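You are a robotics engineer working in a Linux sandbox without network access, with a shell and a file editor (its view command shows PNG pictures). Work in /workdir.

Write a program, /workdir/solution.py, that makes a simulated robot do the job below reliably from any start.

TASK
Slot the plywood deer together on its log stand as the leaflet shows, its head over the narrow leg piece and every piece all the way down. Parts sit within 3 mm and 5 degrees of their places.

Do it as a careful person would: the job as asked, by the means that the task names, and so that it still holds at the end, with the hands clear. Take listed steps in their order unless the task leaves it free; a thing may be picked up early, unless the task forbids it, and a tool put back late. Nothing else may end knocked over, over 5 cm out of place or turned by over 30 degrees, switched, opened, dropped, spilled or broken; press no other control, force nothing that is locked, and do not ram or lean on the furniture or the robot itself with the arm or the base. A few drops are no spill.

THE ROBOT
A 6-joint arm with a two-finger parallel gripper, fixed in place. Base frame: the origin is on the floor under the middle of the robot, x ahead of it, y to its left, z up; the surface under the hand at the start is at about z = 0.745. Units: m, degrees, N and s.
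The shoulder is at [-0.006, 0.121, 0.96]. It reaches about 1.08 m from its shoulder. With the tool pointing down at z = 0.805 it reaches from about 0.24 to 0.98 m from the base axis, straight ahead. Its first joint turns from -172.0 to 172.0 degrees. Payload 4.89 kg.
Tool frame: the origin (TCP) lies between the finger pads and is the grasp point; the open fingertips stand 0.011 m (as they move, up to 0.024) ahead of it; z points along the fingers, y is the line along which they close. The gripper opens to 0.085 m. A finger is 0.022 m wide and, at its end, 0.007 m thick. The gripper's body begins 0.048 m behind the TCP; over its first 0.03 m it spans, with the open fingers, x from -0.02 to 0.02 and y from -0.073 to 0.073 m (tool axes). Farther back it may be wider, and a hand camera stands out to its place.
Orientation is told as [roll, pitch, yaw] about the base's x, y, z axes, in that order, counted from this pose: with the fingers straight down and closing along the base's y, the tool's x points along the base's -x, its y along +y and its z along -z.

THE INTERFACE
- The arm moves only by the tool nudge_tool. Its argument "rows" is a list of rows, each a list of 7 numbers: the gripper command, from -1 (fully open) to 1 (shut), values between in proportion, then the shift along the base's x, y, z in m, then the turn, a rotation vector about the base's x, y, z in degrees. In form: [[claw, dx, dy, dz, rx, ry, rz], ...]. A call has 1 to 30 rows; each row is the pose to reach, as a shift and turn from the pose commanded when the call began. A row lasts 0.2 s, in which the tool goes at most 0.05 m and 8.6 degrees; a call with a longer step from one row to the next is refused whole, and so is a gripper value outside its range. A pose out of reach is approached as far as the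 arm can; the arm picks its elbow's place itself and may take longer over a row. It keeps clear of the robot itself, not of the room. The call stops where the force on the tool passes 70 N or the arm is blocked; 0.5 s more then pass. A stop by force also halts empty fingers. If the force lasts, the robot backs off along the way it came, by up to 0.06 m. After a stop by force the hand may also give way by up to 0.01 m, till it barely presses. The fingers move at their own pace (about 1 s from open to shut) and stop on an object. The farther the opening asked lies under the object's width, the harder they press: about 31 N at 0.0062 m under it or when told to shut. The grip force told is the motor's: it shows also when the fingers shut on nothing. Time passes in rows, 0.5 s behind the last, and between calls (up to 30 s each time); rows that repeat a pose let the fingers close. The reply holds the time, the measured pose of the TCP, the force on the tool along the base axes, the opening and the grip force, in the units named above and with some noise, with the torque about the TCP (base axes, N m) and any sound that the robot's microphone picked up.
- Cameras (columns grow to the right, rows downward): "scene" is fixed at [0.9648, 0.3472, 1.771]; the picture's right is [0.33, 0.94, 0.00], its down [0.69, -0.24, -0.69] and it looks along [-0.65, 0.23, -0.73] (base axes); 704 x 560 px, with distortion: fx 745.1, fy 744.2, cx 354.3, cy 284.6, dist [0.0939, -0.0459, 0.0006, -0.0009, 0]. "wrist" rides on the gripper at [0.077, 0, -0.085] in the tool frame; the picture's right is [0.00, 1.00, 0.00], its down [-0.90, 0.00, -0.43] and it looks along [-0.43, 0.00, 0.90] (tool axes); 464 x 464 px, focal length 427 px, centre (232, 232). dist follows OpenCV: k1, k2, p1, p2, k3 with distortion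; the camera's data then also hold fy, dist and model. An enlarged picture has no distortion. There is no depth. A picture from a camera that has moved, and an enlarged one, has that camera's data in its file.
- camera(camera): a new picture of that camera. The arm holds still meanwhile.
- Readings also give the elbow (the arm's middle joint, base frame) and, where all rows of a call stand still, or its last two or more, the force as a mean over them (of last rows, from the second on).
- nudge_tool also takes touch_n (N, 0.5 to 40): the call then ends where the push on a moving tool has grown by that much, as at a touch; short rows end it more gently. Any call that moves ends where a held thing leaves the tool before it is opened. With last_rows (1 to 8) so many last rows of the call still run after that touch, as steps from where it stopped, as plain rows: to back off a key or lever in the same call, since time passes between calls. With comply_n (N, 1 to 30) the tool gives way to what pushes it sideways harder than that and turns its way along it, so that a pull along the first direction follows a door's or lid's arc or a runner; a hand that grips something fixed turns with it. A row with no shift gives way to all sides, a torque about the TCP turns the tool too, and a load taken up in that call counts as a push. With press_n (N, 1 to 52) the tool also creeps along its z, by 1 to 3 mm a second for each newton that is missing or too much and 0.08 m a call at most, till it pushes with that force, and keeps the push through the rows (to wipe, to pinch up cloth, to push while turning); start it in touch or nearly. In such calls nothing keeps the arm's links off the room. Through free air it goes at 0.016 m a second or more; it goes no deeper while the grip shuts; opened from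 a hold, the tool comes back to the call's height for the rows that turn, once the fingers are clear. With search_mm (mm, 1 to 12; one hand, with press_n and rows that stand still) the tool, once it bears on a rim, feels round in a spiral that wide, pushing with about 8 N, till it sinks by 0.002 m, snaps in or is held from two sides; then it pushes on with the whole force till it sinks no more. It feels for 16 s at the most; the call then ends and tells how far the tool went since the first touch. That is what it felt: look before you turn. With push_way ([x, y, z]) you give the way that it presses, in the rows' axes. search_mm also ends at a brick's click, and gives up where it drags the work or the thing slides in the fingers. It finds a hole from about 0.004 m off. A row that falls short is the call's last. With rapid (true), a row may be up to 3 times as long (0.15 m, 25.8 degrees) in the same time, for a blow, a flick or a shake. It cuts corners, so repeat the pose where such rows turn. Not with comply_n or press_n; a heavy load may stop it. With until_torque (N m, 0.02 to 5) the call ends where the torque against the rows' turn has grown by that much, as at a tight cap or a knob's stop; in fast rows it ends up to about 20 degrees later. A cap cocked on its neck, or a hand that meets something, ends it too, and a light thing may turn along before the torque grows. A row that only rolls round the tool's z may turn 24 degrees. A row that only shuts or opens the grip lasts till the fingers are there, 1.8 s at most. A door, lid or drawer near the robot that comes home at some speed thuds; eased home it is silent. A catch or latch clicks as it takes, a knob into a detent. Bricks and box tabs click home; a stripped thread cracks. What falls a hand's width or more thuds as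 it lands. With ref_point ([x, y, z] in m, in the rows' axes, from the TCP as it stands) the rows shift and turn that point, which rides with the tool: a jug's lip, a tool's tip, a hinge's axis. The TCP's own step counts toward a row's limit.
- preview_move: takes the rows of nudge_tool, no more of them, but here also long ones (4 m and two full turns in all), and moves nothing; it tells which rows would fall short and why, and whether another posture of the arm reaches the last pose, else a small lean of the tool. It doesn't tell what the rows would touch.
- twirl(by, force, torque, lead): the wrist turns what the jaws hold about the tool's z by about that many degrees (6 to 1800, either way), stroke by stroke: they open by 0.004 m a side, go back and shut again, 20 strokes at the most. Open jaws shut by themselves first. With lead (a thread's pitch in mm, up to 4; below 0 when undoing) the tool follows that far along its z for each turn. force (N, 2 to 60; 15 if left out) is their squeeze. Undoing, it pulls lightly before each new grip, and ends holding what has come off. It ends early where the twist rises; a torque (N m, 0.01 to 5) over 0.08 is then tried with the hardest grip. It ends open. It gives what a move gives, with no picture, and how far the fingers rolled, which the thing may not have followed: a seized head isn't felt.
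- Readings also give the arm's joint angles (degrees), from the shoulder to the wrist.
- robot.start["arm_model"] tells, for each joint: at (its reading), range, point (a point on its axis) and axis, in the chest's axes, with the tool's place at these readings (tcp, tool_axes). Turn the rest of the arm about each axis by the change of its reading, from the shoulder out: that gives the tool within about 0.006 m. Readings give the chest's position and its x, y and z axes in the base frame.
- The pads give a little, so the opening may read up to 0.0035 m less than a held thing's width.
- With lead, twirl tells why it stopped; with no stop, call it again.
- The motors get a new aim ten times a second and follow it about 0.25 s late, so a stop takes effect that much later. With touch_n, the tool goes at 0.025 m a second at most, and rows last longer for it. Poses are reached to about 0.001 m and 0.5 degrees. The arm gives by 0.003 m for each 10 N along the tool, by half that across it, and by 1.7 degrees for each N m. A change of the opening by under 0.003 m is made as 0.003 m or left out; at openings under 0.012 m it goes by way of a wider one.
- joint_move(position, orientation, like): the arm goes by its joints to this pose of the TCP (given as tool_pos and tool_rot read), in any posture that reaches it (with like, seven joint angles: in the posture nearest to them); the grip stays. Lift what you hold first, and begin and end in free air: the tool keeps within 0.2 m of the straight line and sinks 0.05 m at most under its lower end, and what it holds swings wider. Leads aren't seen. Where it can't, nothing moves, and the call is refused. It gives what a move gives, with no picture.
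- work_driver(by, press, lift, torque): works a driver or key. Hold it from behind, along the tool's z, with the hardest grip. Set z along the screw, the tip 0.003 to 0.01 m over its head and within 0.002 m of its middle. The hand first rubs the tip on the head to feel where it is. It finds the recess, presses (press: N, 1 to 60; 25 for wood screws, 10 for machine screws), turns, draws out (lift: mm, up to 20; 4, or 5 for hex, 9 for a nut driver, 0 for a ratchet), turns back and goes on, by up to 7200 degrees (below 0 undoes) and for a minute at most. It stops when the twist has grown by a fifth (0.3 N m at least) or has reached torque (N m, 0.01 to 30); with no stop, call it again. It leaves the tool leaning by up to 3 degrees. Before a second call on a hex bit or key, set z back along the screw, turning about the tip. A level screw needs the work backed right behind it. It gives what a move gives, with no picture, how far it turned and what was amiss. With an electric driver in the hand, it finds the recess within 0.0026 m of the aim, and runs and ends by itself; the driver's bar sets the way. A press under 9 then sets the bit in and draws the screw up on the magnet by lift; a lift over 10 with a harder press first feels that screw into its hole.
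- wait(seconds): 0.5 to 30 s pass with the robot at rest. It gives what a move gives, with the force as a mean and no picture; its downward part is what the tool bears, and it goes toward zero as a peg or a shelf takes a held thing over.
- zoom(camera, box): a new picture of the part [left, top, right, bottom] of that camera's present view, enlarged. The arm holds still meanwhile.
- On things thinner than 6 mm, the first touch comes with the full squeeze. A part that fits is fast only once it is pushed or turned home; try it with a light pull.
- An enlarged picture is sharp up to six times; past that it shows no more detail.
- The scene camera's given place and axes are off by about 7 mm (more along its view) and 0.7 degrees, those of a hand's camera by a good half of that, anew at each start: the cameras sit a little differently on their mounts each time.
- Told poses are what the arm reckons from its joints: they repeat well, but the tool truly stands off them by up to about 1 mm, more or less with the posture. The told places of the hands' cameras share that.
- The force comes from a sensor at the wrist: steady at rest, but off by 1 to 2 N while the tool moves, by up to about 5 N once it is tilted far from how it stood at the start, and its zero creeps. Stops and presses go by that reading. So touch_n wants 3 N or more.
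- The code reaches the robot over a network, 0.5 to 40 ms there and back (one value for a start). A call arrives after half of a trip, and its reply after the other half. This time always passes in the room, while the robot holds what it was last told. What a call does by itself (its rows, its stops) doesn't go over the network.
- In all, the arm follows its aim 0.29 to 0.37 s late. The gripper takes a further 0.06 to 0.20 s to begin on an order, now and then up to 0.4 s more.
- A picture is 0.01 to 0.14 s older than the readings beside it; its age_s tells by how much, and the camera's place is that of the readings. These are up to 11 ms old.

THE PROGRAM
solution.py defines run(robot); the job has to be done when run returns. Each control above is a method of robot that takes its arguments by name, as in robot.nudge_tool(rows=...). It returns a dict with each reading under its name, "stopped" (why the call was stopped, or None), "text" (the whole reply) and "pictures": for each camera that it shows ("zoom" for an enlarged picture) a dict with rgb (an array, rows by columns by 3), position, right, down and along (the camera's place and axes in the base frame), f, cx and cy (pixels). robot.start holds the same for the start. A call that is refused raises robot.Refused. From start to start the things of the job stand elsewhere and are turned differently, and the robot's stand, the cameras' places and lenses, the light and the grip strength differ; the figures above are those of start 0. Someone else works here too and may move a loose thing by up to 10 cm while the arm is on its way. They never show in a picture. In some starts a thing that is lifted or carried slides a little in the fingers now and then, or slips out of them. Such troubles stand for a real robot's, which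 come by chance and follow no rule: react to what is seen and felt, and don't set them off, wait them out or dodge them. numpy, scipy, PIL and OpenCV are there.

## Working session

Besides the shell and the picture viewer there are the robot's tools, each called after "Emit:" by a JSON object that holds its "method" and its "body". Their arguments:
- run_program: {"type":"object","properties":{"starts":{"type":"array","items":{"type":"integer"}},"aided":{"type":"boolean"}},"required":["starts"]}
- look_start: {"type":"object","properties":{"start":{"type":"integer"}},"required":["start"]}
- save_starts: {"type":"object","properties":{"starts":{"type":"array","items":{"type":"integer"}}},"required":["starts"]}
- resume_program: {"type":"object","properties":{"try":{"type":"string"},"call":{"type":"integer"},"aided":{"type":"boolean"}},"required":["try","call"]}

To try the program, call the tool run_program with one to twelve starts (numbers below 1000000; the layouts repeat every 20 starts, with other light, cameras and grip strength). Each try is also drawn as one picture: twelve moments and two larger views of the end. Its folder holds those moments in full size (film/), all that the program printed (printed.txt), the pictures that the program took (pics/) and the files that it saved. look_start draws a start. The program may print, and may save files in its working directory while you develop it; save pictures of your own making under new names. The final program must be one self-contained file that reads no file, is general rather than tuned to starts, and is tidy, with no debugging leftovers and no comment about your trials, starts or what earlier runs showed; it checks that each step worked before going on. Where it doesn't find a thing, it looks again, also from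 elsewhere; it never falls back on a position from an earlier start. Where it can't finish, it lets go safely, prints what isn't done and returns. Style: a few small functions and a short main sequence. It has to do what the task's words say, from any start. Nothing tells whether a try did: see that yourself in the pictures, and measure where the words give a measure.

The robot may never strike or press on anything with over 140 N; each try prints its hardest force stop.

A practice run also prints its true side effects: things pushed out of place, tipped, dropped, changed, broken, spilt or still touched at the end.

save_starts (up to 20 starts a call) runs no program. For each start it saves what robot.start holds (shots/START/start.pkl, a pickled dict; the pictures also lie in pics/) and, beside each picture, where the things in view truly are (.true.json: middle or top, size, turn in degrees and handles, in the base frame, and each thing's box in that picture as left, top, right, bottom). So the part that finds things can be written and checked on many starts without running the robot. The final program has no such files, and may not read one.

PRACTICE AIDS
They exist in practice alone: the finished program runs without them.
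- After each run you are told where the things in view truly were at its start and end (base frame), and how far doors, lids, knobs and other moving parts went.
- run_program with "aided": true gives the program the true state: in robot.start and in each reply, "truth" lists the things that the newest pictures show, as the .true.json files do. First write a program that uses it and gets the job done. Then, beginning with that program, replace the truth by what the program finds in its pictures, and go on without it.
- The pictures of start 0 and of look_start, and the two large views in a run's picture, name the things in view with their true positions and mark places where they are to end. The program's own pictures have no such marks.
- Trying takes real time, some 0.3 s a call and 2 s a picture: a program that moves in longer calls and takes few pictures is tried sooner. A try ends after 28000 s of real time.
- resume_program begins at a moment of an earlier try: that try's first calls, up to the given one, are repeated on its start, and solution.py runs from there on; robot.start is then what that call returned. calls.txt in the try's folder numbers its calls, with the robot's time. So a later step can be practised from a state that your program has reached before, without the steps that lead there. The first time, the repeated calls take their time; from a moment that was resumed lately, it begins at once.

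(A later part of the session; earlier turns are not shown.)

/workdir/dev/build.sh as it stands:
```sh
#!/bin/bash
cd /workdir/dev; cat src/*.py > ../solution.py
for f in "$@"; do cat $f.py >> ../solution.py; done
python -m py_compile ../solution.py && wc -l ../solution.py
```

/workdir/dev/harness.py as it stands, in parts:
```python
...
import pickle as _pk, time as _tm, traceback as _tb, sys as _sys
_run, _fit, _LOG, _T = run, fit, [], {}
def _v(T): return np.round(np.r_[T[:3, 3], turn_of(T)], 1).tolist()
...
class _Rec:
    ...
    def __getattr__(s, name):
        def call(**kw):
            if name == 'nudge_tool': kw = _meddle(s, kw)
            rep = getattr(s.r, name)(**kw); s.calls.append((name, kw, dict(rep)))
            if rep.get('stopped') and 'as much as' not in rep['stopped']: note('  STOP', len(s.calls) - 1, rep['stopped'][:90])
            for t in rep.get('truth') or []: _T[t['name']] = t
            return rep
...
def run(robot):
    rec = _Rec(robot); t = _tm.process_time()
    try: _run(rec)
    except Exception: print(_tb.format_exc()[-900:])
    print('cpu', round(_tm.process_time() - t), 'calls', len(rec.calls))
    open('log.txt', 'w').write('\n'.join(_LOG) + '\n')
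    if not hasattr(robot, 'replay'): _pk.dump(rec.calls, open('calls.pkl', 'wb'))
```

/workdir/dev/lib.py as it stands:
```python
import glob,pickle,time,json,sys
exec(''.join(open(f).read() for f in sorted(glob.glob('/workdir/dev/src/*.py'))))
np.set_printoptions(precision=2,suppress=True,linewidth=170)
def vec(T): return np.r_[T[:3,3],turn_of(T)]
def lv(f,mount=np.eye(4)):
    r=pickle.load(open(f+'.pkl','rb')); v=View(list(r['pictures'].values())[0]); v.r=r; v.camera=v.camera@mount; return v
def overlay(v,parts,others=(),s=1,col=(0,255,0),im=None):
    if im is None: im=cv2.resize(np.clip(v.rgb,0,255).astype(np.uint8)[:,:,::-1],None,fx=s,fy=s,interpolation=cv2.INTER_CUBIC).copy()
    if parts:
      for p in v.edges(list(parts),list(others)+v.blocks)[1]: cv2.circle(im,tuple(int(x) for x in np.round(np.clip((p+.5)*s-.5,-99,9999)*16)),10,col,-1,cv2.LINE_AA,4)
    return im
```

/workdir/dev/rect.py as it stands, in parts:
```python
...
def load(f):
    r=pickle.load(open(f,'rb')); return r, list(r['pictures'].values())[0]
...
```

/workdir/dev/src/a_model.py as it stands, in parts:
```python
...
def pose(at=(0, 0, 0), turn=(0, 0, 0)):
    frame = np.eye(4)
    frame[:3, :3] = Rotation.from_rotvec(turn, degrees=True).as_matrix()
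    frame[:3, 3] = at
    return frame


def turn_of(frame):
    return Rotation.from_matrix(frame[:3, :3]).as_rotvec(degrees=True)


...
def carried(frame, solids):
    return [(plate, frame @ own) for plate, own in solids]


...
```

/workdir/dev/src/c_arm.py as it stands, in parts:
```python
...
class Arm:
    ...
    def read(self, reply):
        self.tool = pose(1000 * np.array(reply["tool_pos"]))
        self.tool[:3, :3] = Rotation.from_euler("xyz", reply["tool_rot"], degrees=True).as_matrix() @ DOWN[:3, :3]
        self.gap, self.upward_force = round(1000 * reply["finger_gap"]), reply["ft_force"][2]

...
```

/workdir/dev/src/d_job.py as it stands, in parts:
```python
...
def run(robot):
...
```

```bash
cd /workdir; sed -n '38,135p' runs/017_start8/log.txt | cut -c1-130; cat > dev/calls.py <<'E'
import pickle,sys,numpy as np
c=pickle.load(open(f'/workdir/runs/{sys.argv[1]}/calls.pkl','rb'))
for i in range(int(sys.argv[2]),int(sys.argv[3])+1):
    n,k,r=c[i]
    if n=='nudge_tool': print(i,len(k['rows']),np.round(np.array(k['rows'][-1])*[1,1e3,1e3,1e3,1,1,1],1).tolist(),'T' if 'touch_n' in k else '','->',np.round(np.array(r['tool_pos'])*1e3,1).tolist(),r['tool_rot'],r['ft_force'],round(r['finger_gap']*1e3,1),(r['stopped'] or '')[:20],[x[:60] for x in r if 'reach' in x or 'sound' in x])
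    else: print(i,n,k)
E
```

```text
[52] put narrow leg piece
[55] measure_hold
    fit logx1 v1 0.98 [298.8, 678.9, 754.3, 0.0, -0.0, 0.0] d[-0.0, -0.4, -0.0, 0.0, -0.0, -0.1]
    fit logx1 v1 0.94 [286.6, 681.1, 749.8, 0.3, -0.0, 0.1] d[-3.2, 2.2, -4.5, 0.2, -0.0, 0.1]
    fit narrowx1 v2 0.44 [333.1, 679.6, 790.9, 0.8, -0.5, 90.3] d[0.2, -0.3, 1.3, -0.1, -0.4, -0.4]*
[58] measure_hold
    fit logx1 v1 0.98 [298.8, 679.2, 754.3, 0.0, -0.0, 0.0] d[-0.0, 0.3, -0.0, 0.0, 0.0, 0.0]
    fit logx1 v1 0.93 [285.9, 681.5, 748.9, 0.2, 0.0, 0.2] d[-4.0, 2.3, -5.4, 0.1, 0.1, 0.2]
    fit narrowx1 v2 0.47 [333.0, 679.4, 779.0, 0.1, -0.3, 90.1] d[-1.8, -0.3, -0.5, 0.1, 2.8, -0.2]*
[61] measure_hold
    fit logx1 v1 0.98 [298.9, 679.6, 754.4, 0.0, -0.0, 0.0] d[0.1, 0.4, 0.1, 0.0, 0.0, 0.0]
    fit logx1 v1 0.93 [287.6, 680.6, 750.9, 0.3, -0.2, 0.0] d[-2.3, 4.0, -3.4, 0.3, -0.2, 0.0]
    fit narrowx1 v2 0.42 [332.9, 679.3, 787.5, -0.3, 0.5, 90.4] d[-2.8, -0.1, -2.6, -0.1, 3.3, -0.3]*
[73] measure_hold
    fit logx1 v1 0.98 [297.4, 680.2, 754.4, 0.0, -0.0, -0.6] d[-1.4, 0.6, 0.0, 0.0, -0.0, -0.6]
    fit logx1 v1 0.93 [285.0, 682.0, 749.6, 0.2, -0.0, -0.5] d[-3.5, 1.8, -4.7, 0.1, 0.0, 0.1]
    fit narrowx1 v2 0.36 [331.5, 679.9, 799.8, 1.4, -0.1, 89.8] d[0.3, 0.1, 1.4, -0.7, -0.8, 0.3]
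[76] measure_hold
    fit logx1 v1 0.94 [297.3, 680.0, 754.3, 0.0, -0.0, -0.7] d[-0.2, -0.2, -0.0, 0.0, -0.0, -0.1]
    fit logx1 v1 0.92 [286.5, 681.0, 751.5, 0.3, -0.2, -0.5] d[-1.8, 1.0, -2.8, 0.2, -0.2, 0.1]
    fit narrowx1 v2 0.42 [331.4, 679.0, 787.5, -0.1, 0.4, 89.5] d[-3.5, 0.1, -3.4, 0.1, 6.1, 0.1]*
[79] measure_hold
    fit logx1 v1 0.96 [297.3, 679.8, 754.3, 0.0, -0.0, -0.6] d[0.1, -0.1, -0.0, -0.0, -0.0, 0.1]
    fit logx1 v1 0.92 [286.4, 681.1, 751.4, 0.2, -0.2, -0.5] d[-2.0, 1.2, -3.0, 0.2, -0.2, 0.0]
    fit narrowx1 v2 0.42 [331.4, 679.4, 780.1, 0.1, -0.0, 89.4] d[-0.2, 0.1, -1.5, -0.1, -0.1, 0.1]*
[90] measure_hold
    fit logx1 v1 0.93 [295.7, 681.3, 754.3, 0.0, -0.0, -1.1] d[-1.7, 1.4, -0.0, -0.0, -0.0, -0.5]
    fit logx1 v1 0.92 [282.7, 683.6, 749.0, 0.1, 0.0, -0.9] d[-4.1, 2.2, -5.3, 0.0, 0.0, 0.2]
    fit narrowx1 v2 0.46 [330.4, 680.3, 804.3, 1.1, 0.0, 89.1] d[-2.5, 0.4, -2.2, -0.5, 2.1, 0.8]*
[93] measure_hold
    fit logx1 v1 0.94 [295.7, 680.9, 754.5, 0.1, -0.0, -1.1] d[-0.0, -0.4, 0.1, 0.0, 0.0, -0.0]
    fit logx1 v1 0.87 [284.3, 682.5, 751.0, 0.2, -0.2, -1.1] d[-2.4, 1.6, -3.5, 0.2, -0.1, 0.0]
    fit narrowx1 v2 0.48 [330.0, 680.4, 779.4, -0.6, 0.1, 89.1] d[-1.8, -0.2, -2.5, 0.1, 3.6, -0.2]*
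[96] measure_hold
    fit logx1 v1 0.93 [295.5, 681.4, 754.5, 0.1, -0.0, -1.1] d[-0.2, 0.5, 0.0, 0.0, 0.0, 0.0]
    fit logx1 v1 0.90 [284.7, 682.3, 751.5, 0.3, -0.2, -1.1] d[-1.9, 0.9, -3.0, 0.2, -0.2, 0.0]
    fit narrowx1 v2 0.39 [329.6, 680.6, 787.5, 0.5, 0.3, 88.8] d[-0.6, 0.1, -1.3, -0.4, -0.2, -0.1]
[107] measure_hold
    fit logx1 v1 0.94 [295.5, 681.9, 754.5, 0.1, -0.0, -1.0] d[-0.0, 0.5, 0.1, 0.0, 0.0, 0.1]
    fit logx1 v1 0.90 [281.9, 684.6, 748.3, 0.3, 0.1, -0.9] d[-4.7, 2.5, -6.2, 0.2, 0.1, 0.1]
    fit narrowx1 v2 0.32 [329.7, 683.1, 765.9, 0.2, -0.4, 89.2] d[-0.6, -0.0, 0.4, 0.1, 2.7, -0.2]*
[111] measure_hold
    fit logx1 v1 0.97 [295.5, 681.8, 754.5, 0.1, -0.0, -0.9] d[-0.0, -0.1, -0.0, -0.0, -0.0, 0.0]
    fit logx1 v1 0.93 [283.1, 683.8, 749.8, 0.2, -0.1, -0.9] d[-3.4, 1.9, -4.7, 0.2, -0.0, 0.0]
    fit narrowx1 v2 0.42 [329.2, 682.2, 802.0, 0.8, -0.0, 88.8] d[-0.5, 0.1, 0.2, -0.9, -0.6, 0.1]*
[114] measure_hold
    fit logx1 v1 0.93 [295.5, 681.8, 754.4, 0.0, -0.0, -1.0] d[0.1, 0.0, -0.1, -0.0, -0.0, -0.1]
    fit logx1 v1 0.91 [284.1, 683.3, 750.9, 0.4, -0.2, -1.0] d[-2.5, 1.4, -3.5, 0.3, -0.1, 0.0]
    fit narrowx1 v2 0.43 [329.1, 681.2, 789.7, -0.2, 0.0, 89.0] d[-0.1, 0.1, -1.1, 0.3, 0.4, -0.2]*
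[121] measure_hold
    fit logx1 v1 0.97 [295.7, 680.8, 754.3, 0.0, -0.1, -1.5] d[0.2, -1.0, -0.1, -0.0, -0.0, -0.5]
    fit logx1 v1 0.92 [283.2, 682.9, 749.4, 0.2, -0.0, -1.4] d[-3.6, 2.0, -4.9, 0.1, 0.0, 0.1]
    fit narrowx1 v2 0.38 [329.1, 682.0, 801.6, 1.0, -0.6, 89.1] d[2.6, -0.1, -0.8, -0.2, -3.4, -0.1]*
[124] measure_hold
    fit logx1 v1 0.97 [295.7, 680.8, 754.3, 0.0, -0.1, -1.5] d[-0.0, 0.0, -0.0, -0.0, -0.0, -0.0]
    fit logx1 v1 0.90 [284.6, 682.0, 751.2, 0.3, -0.2, -1.5] d[-2.1, 1.2, -3.1, 0.3, -0.1, -0.0]
    fit narrowx1 v2 0.42 [329.6, 679.9, 790.2, -0.5, 0.2, 88.4] d[-0.3, 0.2, -1.2, 0.1, 0.2, 0.1]*
[127] measure_hold
    fit logx1 v1 0.96 [295.9, 680.9, 754.3, 0.0, -0.1, -1.5] d[0.2, 0.1, 0.0, 0.0, -0.0, 0.0]
    fit logx1 v1 0.91 [284.5, 682.2, 751.0, 0.4, -0.2, -1.5] d[-2.5, 1.3, -3.3, 0.3, -0.1, 0.0]
    fit narrowx1 v2 0.71 [330.8, 679.9, 788.1, -0.5, -0.5, 88.7] d[-4.1, 0.2, 0.7, 0.6, 9.3, -0.3]*
[130] measure_hold
    fit logx1 v1 0.92 [295.6, 680.8, 754.5, 0.1, -0.0, -1.5] d[-0.3, -0.1, 0.2, 0.0, 0.0, -0.0]
    fit logx1 v1 0.88 [284.4, 682.1, 750.9, 0.3, -0.2, -1.6] d[-2.2, 1.3, -3.5, 0.3, -0.1, -0.0]
    fit narrowx1 v2 0.40 [329.7, 679.6, 779.2, -0.6, 0.1, 89.0] d[0.4, -0.0, 0.9, 0.4, 0.3, -0.4]*
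[143] check
    fit narrowx2 v2 0.78 [294.2, 681.1, 754.4, 0.0, -0.1, -2.2] d[-1.4, 0.3, -0.1, -0.0, -0.0, -0.7]
    fit narrowx1 v2 0.83 [328.1, 679.7, 766.4, -0.0, 0.1, 87.7] d[-0.1, 0.1, -0.0, 0.1, 0.1, -0.1]
[147] pick wide leg piece
    fit wide lx1 v1 0.86 [468.9, 719.8, 754.2, 0.2, 0.0, 0.3] d[0.1, 0.1, -0.0, 0.2, 0.0, 0.3]
[155] put wide leg piece
[158] measure_hold
    fit narrowx2 v1 0.71 [294.3, 680.9, 754.4, 0.0, -0.0, -1.9] d[0.1, -0.2, -0.0, 0.0, 0.0, 0.3]
    fit narrowx2 v1 0.92 [280.6, 684.0, 747.9, 0.3, 0.1, -1.6] d[-4.8, 2.9, -6.5, 0.3, 0.2, 0.3]
    fit wide lx1 v2 0.47 [260.5, 681.0, 800.9, -0.2, 0.1, 87.9] d[-1.6, -0.2, -4.6, -0.1, 3.4, -0.2]*
[161] measure_hold
    fit narrowx2 v1 0.70 [294.5, 680.8, 754.4, 0.0, -0.0, -1.9] d[0.2, -0.1, 0.0, 0.0, 0.0, 0.0]
    fit narrowx2 v1 0.90 [280.5, 684.1, 747.8, 0.3, 0.1, -1.6] d[-5.1, 3.1, -6.6, 0.3, 0.1, 0.3]
    fit wide lx1 v2 0.54 [260.5, 681.4, 787.1, -0.4, -0.0, 88.8] d[2.9, -0.4, -4.0, 0.2, -6.0, -0.4]*
[172] measure_hold
    fit narrowx2 v1 0.63 [293.8, 682.0, 754.4, 0.0, 0.0, -2.5] d[-0.7, 1.2, 0.0, -0.0, 0.0, -0.6]
    fit narrowx2 v1 0.89 [280.1, 684.7, 748.1, 0.3, 0.1, -2.3] d[-4.9, 2.5, -6.3, 0.3, 0.1, 0.2]
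    fit wide lx1 v2 0.43 [260.9, 683.2, 779.0, 1.2, -1.4, 88.2] d[-0.4, -0.0, -0.5, -0.1, -1.8, -0.1]
[176] measure_hold
    fit narrowx2 v1 0.77 [293.7, 681.9, 754.4, 0.0, 0.0, -2.5] d[-0.2, -0.1, -0.0, 0.0, 0.0, -0.0]
    fit narrowx2 v1 0.93 [279.8, 684.9, 747.9, 0.3, 0.1, -2.2] d[-4.9, 2.7, -6.5, 0.3, 0.1, 0.3]
    fit wide lx1 v2 0.52 [259.9, 683.3, 798.6, 0.0, -0.3, 87.5] d[-1.7, -0.2, -1.9, 0.4, 2.9, 0.0]*
[179] measure_hold
    fit narrowx2 v1 0.63 [293.7, 681.9, 754.4, 0.0, 0.0, -2.5] d[0.1, 0.0, -0.0, 0.0, 0.0, 0.0]
    fit narrowx2 v1 0.92 [279.7, 685.0, 747.7, 0.3, 0.1, -2.3] d[-5.1, 2.8, -6.7, 0.3, 0.1, 0.3]
    fit wide lx1 v2 0.53 [259.9, 683.1, 788.4, -0.1, 0.0, 87.4] d[0.1, -0.0, -2.4, -0.1, 0.3, 0.1]
[182] measure_hold
    fit narrowx2 v1 0.63 [293.6, 681.9, 754.4, 0.0, 0.1, -2.5] d[-0.1, -0.0, -0.0, 0.0, 0.0, 0.0]
    fit narrowx2 v1 0.91 [279.9, 684.9, 748.0, 0.3, 0.1, -2.3] d[-4.9, 2.7, -6.4, 0.3, 0.1, 0.2]
    fit wide lx1 v2 0.54 [259.9, 684.0, 786.1, 0.2, 0.1, 87.3] d[-3.8, 0.2, 2.6, -0.3, 5.8, 0.2]*
[193] measure_hold
    fit narrowx2 v1 0.68 [293.7, 681.8, 754.5, 0.0, 0.1, -2.5] d[0.1, -0.1, 0.1, 0.0, 0.0, -0.0]
    fit narrowx2 v1 0.89 [280.0, 684.8, 748.1, 0.3, 0.1, -2.3] d[-4.8, 2.8, -6.4, 0.3, 0.1, 0.2]
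```

```bash
cd /workdir/dev && cat >> lib.py <<'E'
def calls(run): return pickle.load(open(f'/workdir/runs/{run}/calls.pkl','rb'))
class Stop(BaseException): pass
class Replay:
    replay=True; Refused=RuntimeError
    def __init__(s,c,until=10**9): s.c,s.i,s.start,s.until=c,0,c[0][2],until
    def __getattr__(s,name):
        def call(**kw):
            s.i+=1
            if s.i>s.until or s.i>=len(s.c): raise Stop()
            assert s.c[s.i][0]==name,(s.i,name,s.c[s.i][0])
            return s.c[s.i][2]
        return call
def tool_at(c,i):
    while 'tool_pos' not in c[i][2]: i-=1
    a=Arm.__new__(Arm); a.read(c[i][2]); return a.tool
def show(ims,name='/tmp/m.png',cols=3,h=464):
    ims=[cv2.resize(i,(h*i.shape[1]//i.shape[0],h),interpolation=cv2.INTER_AREA) for i in ims]
    rows=[np.hstack(ims[k:k+cols]) for k in range(0,len(ims),cols)]; w=max(r.shape[1] for r in rows)
    cv2.imwrite(name,np.vstack([np.pad(r,((0,0),(0,w-r.shape[1]),(0,0))) for r in rows]))
E
python calls.py 017_start8 44 72; cat > t6.py <<'E'
import lib
from lib import *
c=calls('017_start8'); rp=Replay(c,57); F=lib.fit; got=[]
def spy(*a,**k):
    r=F(*a,**k)
    if rp.i>=56: got.append((a,r))
    return r
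lib.fit=spy
try: run(rp)
except Stop: pass
for a,r in got: print(len(a[3]),vec(r[0]@a[0][0][1]),round(r[1],2))
a,r=got[5]; parts=carried(r[0],a[0])
show([overlay(v,parts,a[4],2) for v in a[3]],h=700)
E
python t6.py
```

```text
Traceback (most recent call last):
  File "/workdir/dev/calls.py", line 2, in <module>
    c=pickle.load(open(f'/workdir/runs/{sys.argv[1]}/calls.pkl','rb'))
                  ~~~~^^^^^^^^^^^^^^^^^^^^^^^^^^^^^^^^^^^^^^^^^^^^^^^
FileNotFoundError: [Errno 2] No such file or directory: '/workdir/runs/017_start8/calls.pkl'
Traceback (most recent call last):
  File "/workdir/dev/t6.py", line 3, in <module>
    c=calls('017_start8'); rp=Replay(c,57); F=lib.fit; got=[]
  File "/workdir/dev/lib.py", line 12, in calls
    def calls(run): return pickle.load(open(f'/workdir/runs/{run}/calls.pkl','rb'))
                                       ~~~~^^^^^^^^^^^^^^^^^^^^^^^^^^^^^^^^^^^^^^^
FileNotFoundError: [Errno 2] No such file or directory: '/workdir/runs/017_start8/calls.pkl'
```

View /tmp/m.png

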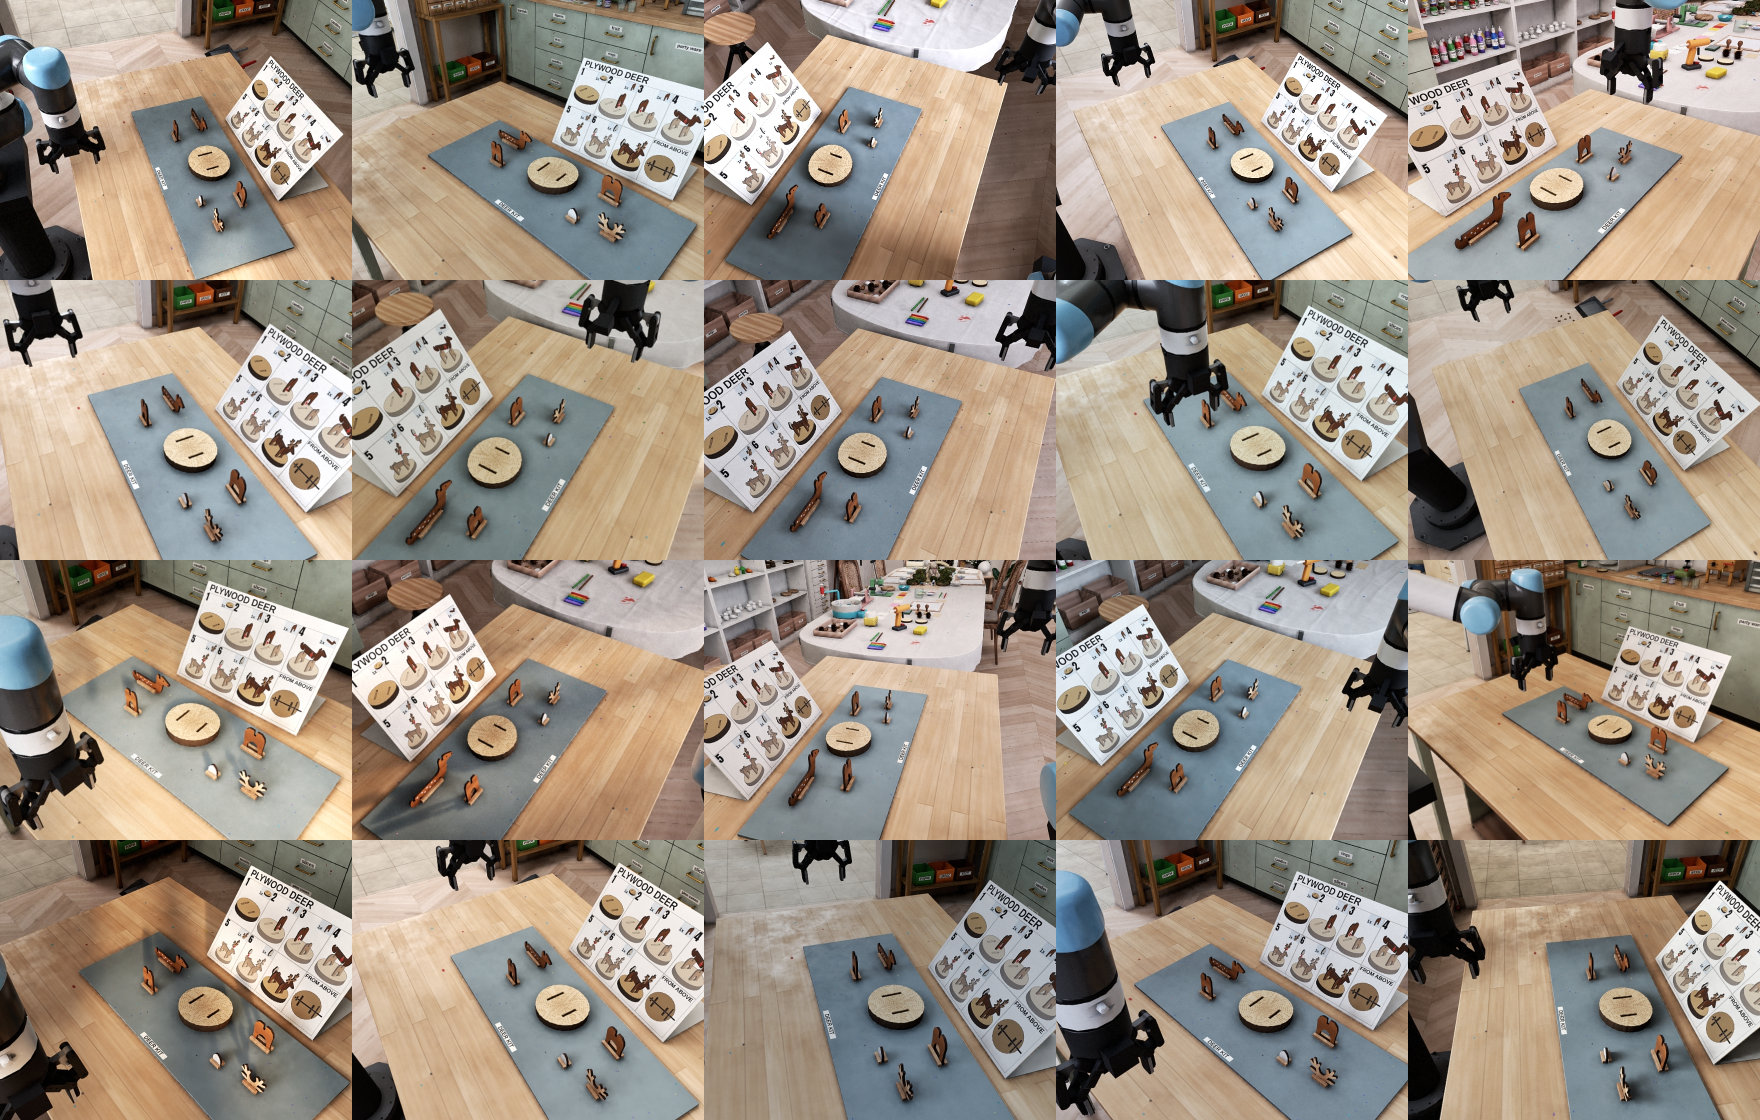

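```bash
cd /workdir/dev && rm /tmp/m.png; ls -la ../runs/016_start8 ../runs/017_start8 | cut -c24-; head -c 600 ../runs/017_start8/calls.txt; python calls.py 016_start8 44 56; sed -i 's/017_start8/016_start8/' t6.py; python t6.py
```

```text
nt    4096 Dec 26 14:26 .
nt    4096 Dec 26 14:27 ..
nt    1025 Jan  1  1970 calls.txt
nt    4096 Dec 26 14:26 film
nt 1562297 Jan  1  1970 film.png
nt    2677 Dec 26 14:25 log.txt
nt    4096 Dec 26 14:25 pics
nt     917 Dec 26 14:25 printed.txt
nt   46466 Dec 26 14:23 solution.py



nt    4096 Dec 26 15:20 .
nt    4096 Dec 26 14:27 ..
nt   15740 Jan  1  1970 calls.txt
nt    4096 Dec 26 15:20 film
nt 1552290 Jan  1  1970 film.png
nt   28736 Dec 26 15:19 log.txt
nt   20480 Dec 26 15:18 pics
nt     327 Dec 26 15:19 printed.txt
nt   46472 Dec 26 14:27 solution.py
1 0.0 s zoom
2 2.1 s nudge_tool
3 6.2 s nudge_tool
4 6.2 s zoom
5 8.5 s nudge_tool
6 8.5 s zoom
7 11.8 s nudge_tool
8 11.9 s zoom
9 15.5 s nudge_tool
10 15.5 s zoom
11 20.5 s nudge_tool
12 23.0 s nudge_tool
13 23.1 s zoom
14 27.3 s nudge_tool
15 27.3 s zoom
16 32.4 s nudge_tool
17 32.4 s zoom
18 37.0 s nudge_tool
19 37.0 s zoom
20 39.7 s nudge_tool
21 39.8 s zoom
22 44.3 s nudge_tool
23 44.4 s zoom
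24 48.6 s nudge_tool
25 48.6 s zoom
26 53.2 s nudge_tool
27 53.2 s zoom
28 59.6 s nudge_tool
29 59.6 s zoom
30 64.2 s nudge_tool
31 64.2 s zoom
32 67.3 s nudge_tool
33 67.3 s zoom
34 71.9 s nudge_toTraceback (most recent call last):
  File "/workdir/dev/calls.py", line 2, in <module>
    c=pickle.load(open(f'/workdir/runs/{sys.argv[1]}/calls.pkl','rb'))
                  ~~~~^^^^^^^^^^^^^^^^^^^^^^^^^^^^^^^^^^^^^^^^^^^^^^^
FileNotFoundError: [Errno 2] No such file or directory: '/workdir/runs/016_start8/calls.pkl'
Traceback (most recent call last):
  File "/workdir/dev/t6.py", line 3, in <module>
    c=calls('016_start8'); rp=Replay(c,57); F=lib.fit; got=[]
  File "/workdir/dev/lib.py", line 12, in calls
    def calls(run): return pickle.load(open(f'/workdir/runs/{run}/calls.pkl','rb'))
                                       ~~~~^^^^^^^^^^^^^^^^^^^^^^^^^^^^^^^^^^^^^^^
FileNotFoundError: [Errno 2] No such file or directory: '/workdir/runs/016_start8/calls.pkl'
```

```bash
cd /workdir/dev && ls ../runs/017_start8/pics | head -8; ls ../runs/017_start8/pics | wc -l; cat ../runs/017_start8/pics/001*.json | tr -d ' \n' | head -c 600; python - <<'E'
p='harness.py'; s=open(p).read()
s=s.replace("_pk.dump(rec.calls, open('calls.pkl', 'wb'))","""_pk.dump([(n, k, {**r, 'pictures': {c: {**p, 'rgb': None} for c, p in r.get('pictures', {}).items()}}) for n, k, r in rec.calls], open('calls.pkl', 'wb'))""")
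s=s.replace("            if name == 'nudge_tool': kw","            if len(s.calls) > _MAX: raise RuntimeError('too many calls')\n            if name == 'nudge_tool': kw")
s=s.replace("_run, _fit, _LOG, _T = run, fit, [], {}","_run, _fit, _LOG, _T, _MAX = run, fit, [], {}, 400")
open(p,'w').write(s)
E
echo '_MAX = 72' > short.py; ./build.sh harness short
```

```text
000_scene.json
000_scene.png
000_wrist.json
000_wrist.png
001_zoom.json
001_zoom.png
005_zoom.json
005_zoom.png
604
{"position":[0.8193,0.2953,1.4569],"right":[0.5038,0.8638,0.0],"down":[0.5843,-0.3407,-0.7366],"along":[-0.6363,0.371,-0.6764],"f":719.3,"cx":359.2,"cy":286.2,"age_s":0.035}906 ../solution.py
```

Emit:
{"method": "run_program", "body": {"starts": [8]}}

```text
start 8: the program ran to its end; ended at 137 s after 72 calls; force stops 0; side effects: deer fore is still touched; picture: runs/018_start8/film.png
truly, at the start (base frame, m): narrow leg piece middle [0.13, 0.615, 0.793], turned 0.0 degrees; wide leg piece middle [0.47, 0.72, 0.793], turned 0.0 degrees; deer body middle [0.1, 0.72, 0.791], turned 0.0 degrees; antler piece middle [0.535, 0.615, 0.784], turned 0.0 degrees; deer tail middle [0.44, 0.595, 0.773], turned 0.0 degrees; deer kit board middle [0.3, 0.645, 0.754], turned 0.0 degrees; slotted log stand middle [0.3, 0.679, 0.767], turned 0.0 degrees
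truly, at the end (base frame, m): narrow leg piece middle [0.332, 0.68, 0.819], turned 90.0 degrees; wide leg piece middle [0.47, 0.72, 0.793], turned 0.0 degrees; deer body middle [0.1, 0.72, 0.791], turned 0.0 degrees; antler piece middle [0.535, 0.615, 0.784], turned 0.0 degrees; deer tail middle [0.44, 0.595, 0.773], turned 0.0 degrees; slotted log stand middle [0.3, 0.679, 0.767], turned 0.0 degrees; deer kit board middle [0.3, 0.645, 0.754], turned 0.0 degrees; deer leaflet middle [0.3, 0.939, 0.878], turned 2.0 degrees
^^^
  File "solution.py", line 858, in run
    job.fit_in(todo[0])
    ~~~~~~~~~~^^^^^^^^^
  File "solution.py", line 834, in fit_in
    goal, seated = self.put(piece)
                   ~~~~~~~~^^^^^^^
  File "solution.py", line 886, in g
    return f(self, *a, **k)
  File "solution.py", line 803, in put
    self.measure_hold(seated)
    ~~~~~~~~~~~~~~~~~^^^^^^^^
  File "solution.py", line 886, in g
    return f(self, *a, **k)
  File "solution.py", line 752, in measure_hold
    side = self.snap("scene", (foot + apply(stand, 26 * Z)) / 2, 100)
  File "solution.py", line 568, in snap
    reply = self.robot.zoom(camera=camera, box=np.rint([*middle - half, *middle + half]).astype(int).tolist())
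  File "solution.py", line 874, in call
    if len(s.calls) > _MAX: raise RuntimeError('too many calls')
                            ^^^^^^^^^^^^^^^^^^^^^^^^^^^^^^^^^^^^
RuntimeError: too many calls

cpu 17 calls 73
```

```bash
cd /workdir/dev && python - <<'E'
p='lib.py'; s=open(p).read()
s=s.replace("def calls(run): return pickle.load(open(f'/workdir/runs/{run}/calls.pkl','rb'))","""def calls(run):
    c=pickle.load(open(f'/workdir/runs/{run}/calls.pkl','rb'))
    for i,(n,k,r) in enumerate(c):
        for cam,p in r['pictures'].items(): p['rgb']=cv2.imread(f'/workdir/runs/{run}/pics/{i:03d}_{cam}.png')[:,:,::-1]
    return c""")
open(p,'w').write(s)
E
python calls.py 018_start8 46 70; sed -i 's/016_start8/018_start8/' t6.py; python t6.py
```

```text
Traceback (most recent call last):
  File "/workdir/dev/calls.py", line 2, in <module>
    c=pickle.load(open(f'/workdir/runs/{sys.argv[1]}/calls.pkl','rb'))
                  ~~~~^^^^^^^^^^^^^^^^^^^^^^^^^^^^^^^^^^^^^^^^^^^^^^^
FileNotFoundError: [Errno 2] No such file or directory: '/workdir/runs/018_start8/calls.pkl'
Traceback (most recent call last):
  File "/workdir/dev/t6.py", line 3, in <module>
    c=calls('018_start8'); rp=Replay(c,57); F=lib.fit; got=[]
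  File "/workdir/dev/lib.py", line 13, in calls
    c=pickle.load(open(f'/workdir/runs/{run}/calls.pkl','rb'))
                  ~~~~^^^^^^^^^^^^^^^^^^^^^^^^^^^^^^^^^^^^^^^
FileNotFoundError: [Errno 2] No such file or directory: '/workdir/runs/018_start8/calls.pkl'
```

```bash
cd /workdir/dev && sed -i "s/if not hasattr(robot, 'replay'):/if type(robot).__name__ != 'Replay':/; s/print(_tb.format_exc()\[-900:\])/print(_tb.format_exc()[-330:])/" harness.py && ./build.sh harness short
```

```text
906 ../solution.py
```

Emit:
{"method": "run_program", "body": {"starts": [8]}}

```text
start 8: the program ran to its end; ended at 138 s after 72 calls; force stops 0; side effects: deer fore is still touched; picture: runs/019_start8/film.png
truly, at the start (base frame, m): narrow leg piece middle [0.13, 0.615, 0.793], turned 0.0 degrees; wide leg piece middle [0.47, 0.72, 0.793], turned 0.0 degrees; deer body middle [0.1, 0.72, 0.791], turned 0.0 degrees; antler piece middle [0.535, 0.615, 0.784], turned 0.0 degrees; deer tail middle [0.44, 0.595, 0.773], turned 0.0 degrees; deer kit board middle [0.3, 0.645, 0.754], turned 0.0 degrees; slotted log stand middle [0.3, 0.679, 0.767], turned 0.0 degrees
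truly, at the end (base frame, m): narrow leg piece middle [0.334, 0.68, 0.852], turned -90.0 degrees; wide leg piece middle [0.47, 0.72, 0.793], turned 0.0 degrees; deer body middle [0.1, 0.72, 0.791], turned 0.0 degrees; antler piece middle [0.535, 0.615, 0.784], turned 0.0 degrees; deer tail middle [0.44, 0.595, 0.773], turned 0.0 degrees; slotted log stand middle [0.301, 0.679, 0.767], turned 0.0 degrees; deer kit board middle [0.3, 0.645, 0.754], turned 0.0 degrees; deer leaflet middle [0.3, 0.939, 0.878], turned 2.0 degrees
, line 568, in snap
    reply = self.robot.zoom(camera=camera, box=np.rint([*middle - half, *middle + half]).astype(int).tolist())
  File "solution.py", line 874, in call
    if len(s.calls) > _MAX: raise RuntimeError('too many calls')
                            ^^^^^^^^^^^^^^^^^^^^^^^^^^^^^^^^^^^^
RuntimeError: too many calls

cpu 19 calls 73
```

```bash
cd /workdir/dev && python calls.py 019_start8 46 70; sed -i 's/018_start8/019_start8/' t6.py; python t6.py
```

```text
46 3 [0.5, -5.4, 0.8, -0.4, -0.3, -0.3, 1.6]  -> [128.9, 614.2, 866.0] [0.0, 0.3, -179.9] [-0.2, 1.1, 0.4] 20.4  []
47 zoom {'camera': 'wrist', 'box': [111, 111, 375, 374]}
48 2 [0.5, 0.5, -0.0, -7.6, 0.2, 0.2, 1.0]  -> [129.6, 613.8, 859.1] [0.0, 0.3, -178.9] [-1.4, 0.1, 0.3] 20.0  []
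49 22 [0.5, -0.1, 0.5, -45.5, 0.2, 0.2, 0.0] T -> [129.2, 614.6, 813.1] [-0.2, -0.2, -178.9] [-0.5, -0.2, 0.8] 20.4  []
50 6 [1.0, 0.0, 0.0, 0.0, 0.0, 0.0, 0.0]  -> [129.2, 614.6, 813.1] [-0.2, -0.2, -178.9] [-0.5, -0.5, 0.9] 6.0  []
51 7 [1.0, 0.0, 0.0, 16.0, 0.0, 0.0, 0.0]  -> [129.1, 614.5, 829.6] [-0.2, -0.2, -178.9] [-1.3, -0.2, 0.8] 6.0  []
52 6 [1.0, 0.0, 0.0, 80.0, 0.0, 0.0, 0.0]  -> [129.1, 614.5, 909.0] [-0.2, -0.2, -178.9] [-0.6, 0.6, 0.2] 6.0  []
53 21 [1.0, 203.7, 64.8, 10.5, -0.3, -0.0, -91.0]  -> [332.8, 679.8, 919.3] [0.2, 0.0, 90.3] [-0.6, -0.1, 0.7] 6.0  []
54 5 [1.0, -0.0, -0.5, -59.8, 0.0, -0.3, -0.2]  -> [333.6, 678.6, 859.5] [-0.4, -0.1, 90.3] [-0.3, 0.4, -0.1] 6.0  []
55 zoom {'camera': 'wrist', 'box': [38, 54, 449, 464]}
56 zoom {'camera': 'scene', 'box': [337, 255, 491, 410]}
57 4 [1.0, -0.6, 1.4, -14.5, -0.1, -0.3, -0.2]  -> [332.6, 680.3, 846.0] [-0.4, -0.1, 89.8] [-0.9, 0.2, 0.3] 6.0  []
58 zoom {'camera': 'wrist', 'box': [39, 51, 452, 464]}
59 zoom {'camera': 'scene', 'box': [337, 259, 491, 412]}
60 3 [1.0, 0.7, -0.5, 7.3, 0.7, 0.8, -0.1]  -> [333.7, 679.7, 853.0] [0.3, -0.6, 89.8] [-0.5, 0.6, 0.0] 6.0  []
61 zoom {'camera': 'wrist', 'box': [46, 61, 441, 456]}
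62 zoom {'camera': 'scene', 'box': [337, 259, 491, 413]}
63 2 [1.0, -0.2, -0.1, -1.5, 0.5, 0.1, -0.2]  -> [332.9, 680.0, 851.7] [0.0, -1.0, 89.8] [-0.3, -0.1, 0.2] 6.0  []
64 zoom {'camera': 'wrist', 'box': [45, 63, 443, 461]}
65 zoom {'camera': 'scene', 'box': [337, 259, 491, 412]}
66 3 [1.0, 0.8, -0.9, 7.1, 0.4, 0.8, -0.2]  -> [334.0, 678.6, 858.2] [1.0, -1.5, 89.3] [-1.3, -0.1, 0.5] 6.0  []
67 zoom {'camera': 'wrist', 'box': [51, 60, 435, 444]}
68 zoom {'camera': 'scene', 'box': [337, 259, 491, 413]}
69 2 [1.0, -0.3, 0.6, -0.5, -0.1, -0.2, 0.3]  -> [332.8, 679.4, 858.1] [1.0, -1.5, 89.8] [-0.7, -0.4, 0.5] 6.0  []
70 13 [1.0, 0.9, -0.2, -24.4, -0.1, -0.2, -0.2] T -> [334.1, 678.7, 833.8] [0.6, -1.3, 89.4] [-0.3, 0.7, 1.4] 6.0  [][ WARN:0@0.283] global loadsave.cpp:275 findDecoder imread_('/workdir/runs/019_start8/pics/004_zoom.png'): can't open/read file: check file path/integrity
Traceback (most recent call last):
  File "/workdir/dev/t6.py", line 3, in <module>
    c=calls('019_start8'); rp=Replay(c,57); F=lib.fit; got=[]
  File "/workdir/dev/lib.py", line 15, in calls
    for cam,p in r['pictures'].items(): p['rgb']=cv2.imread(f'/workdir/runs/{run}/pics/{i:03d}_{cam}.png')[:,:,::-1]
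                                                 ~~~~~~~~~~~~~~~~~~~~~~~~~~~~~~~~~~~~~~~~~~~~~~~~~~~~~~~~~^^^^^^^^^^
TypeError: 'NoneType' object is not subscriptable
```

```bash
cd /workdir/dev && python - <<'E'
p='lib.py'; s=open(p).read()
s=s.replace("""    for i,(n,k,r) in enumerate(c):
        for cam,p in r['pictures'].items(): p['rgb']=cv2.imread(f'/workdir/runs/{run}/pics/{i:03d}_{cam}.png')[:,:,::-1]""","""    files=iter(sorted(glob.glob(f'/workdir/runs/{run}/pics/*.png')))
    for i,(n,k,r) in enumerate(c):
        for cam,p in sorted(r['pictures'].items()): p['rgb']=cv2.imread(next(files))[:,:,::-1]""")
open(p,'w').write(s)
E
python t6.py; python - <<'E'
from lib import *
c=calls('019_start8'); cmd=tool_at(c,0)
for i,(n,k,r) in enumerate(c):
    if n=='nudge_tool':
        row=np.array(k['rows'][-1]); new=pose(turn=row[4:])@cmd; new[:3,3]=cmd[:3,3]+row[1:4]*1000; cmd=new
        t=tool_at(c,i)
        if i>40: print(i,len(k['rows']),(row[1:4]*1000).round(),(t-cmd)[:3,3],turn_of(t@inv(cmd)))
E
```

```text
1 [286.48 681.15 761.98  90.09   0.1    0.19] 0.93
1 [288.42 669.49 764.34  90.14  -0.06   0.42] 0.7
1 [288.2  687.13 764.19  90.14  -0.09   0.37] 0.77
1 [288.32 660.4  764.16  90.1   -0.07   0.4 ] 0.54
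2 [333.13 677.58 800.72   0.3    0.11  90.22] 0.5
2 [333.13 677.58 800.73   0.3    0.11  90.23] 0.5
2 [333.04 677.6  796.81   0.23   0.13  90.39] 0.46
2 [333.03 677.64 787.74   0.3    0.14  90.24] 0.4
2 [333.02 677.64 800.55   0.34   0.07  90.43] 0.48
2 [333.08 676.11 792.17  -3.7    4.22  90.06] 0.23
42 19 [ 54. -33.   0.] [ 0.29  0.53 -0.14] [-0.18  0.03 -0.13]
44 6 [0. 0. 0.] [ 0.29  0.53 -0.14] [-0.18  0.03 -0.13]
45 21 [-304.   78.  -28.] [-0.08 -0.29 -0.24] [ 0.07  0.11 -0.08]
46 3 [-5.  1. -0.] [ 0.06  0.13 -0.61] [ 0.11 -0.1  -0.11]
48 2 [ 0. -0. -8.] [ 0.27 -0.26  0.11] [-0.06 -0.31 -0.12]
49 22 [ -0.   1. -46.] [ 0.    0.01 -0.35] [-0.04 -0.03 -0.13]
50 6 [0. 0. 0.] [ 0.    0.01 -0.35] [-0.04 -0.03 -0.13]
51 7 [ 0.  0. 16.] [-0.1  -0.09  0.15] [-0.04 -0.03 -0.13]
52 6 [ 0.  0. 80.] [-0.1  -0.09 -0.45] [-0.04 -0.03 -0.13]
53 21 [204.  65.  10.] [-0.06  0.37 -0.61] [-0.04  0.3   0.05]
54 5 [ -0.  -0. -60.] [ 0.78 -0.37 -0.56] [ 0.06 -0.04  0.23]
57 4 [ -1.   1. -14.] [ 0.4  -0.11  0.4 ] [ 0.17  0.28 -0.1 ]
60 3 [ 1. -0.  7.] [ 0.8  -0.26  0.1 ] [-0.05  0.2  -0.02]
63 2 [-0. -0. -2.] [0.23 0.1  0.34] [-0.14 -0.18  0.15]
66 3 [ 1. -1.  7.] [ 0.5  -0.42 -0.26] [-0.05  0.   -0.08]
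69 2 [-0.  1. -0.] [-0.36 -0.19  0.13] [0.05 0.21 0.15]
70 13 [  1.  -0. -24.] [ 0.08 -0.66  0.22] [-0.06  0.02 -0.02]
71 11 [ 0.  0. 31.] [ 0.38 -0.36  0.3 ] [-0.06  0.02 -0.12]
72 3 [-1.  0.  8.] [ 0.42  0.06 -0.11] [0.04 0.23 0.11]
```

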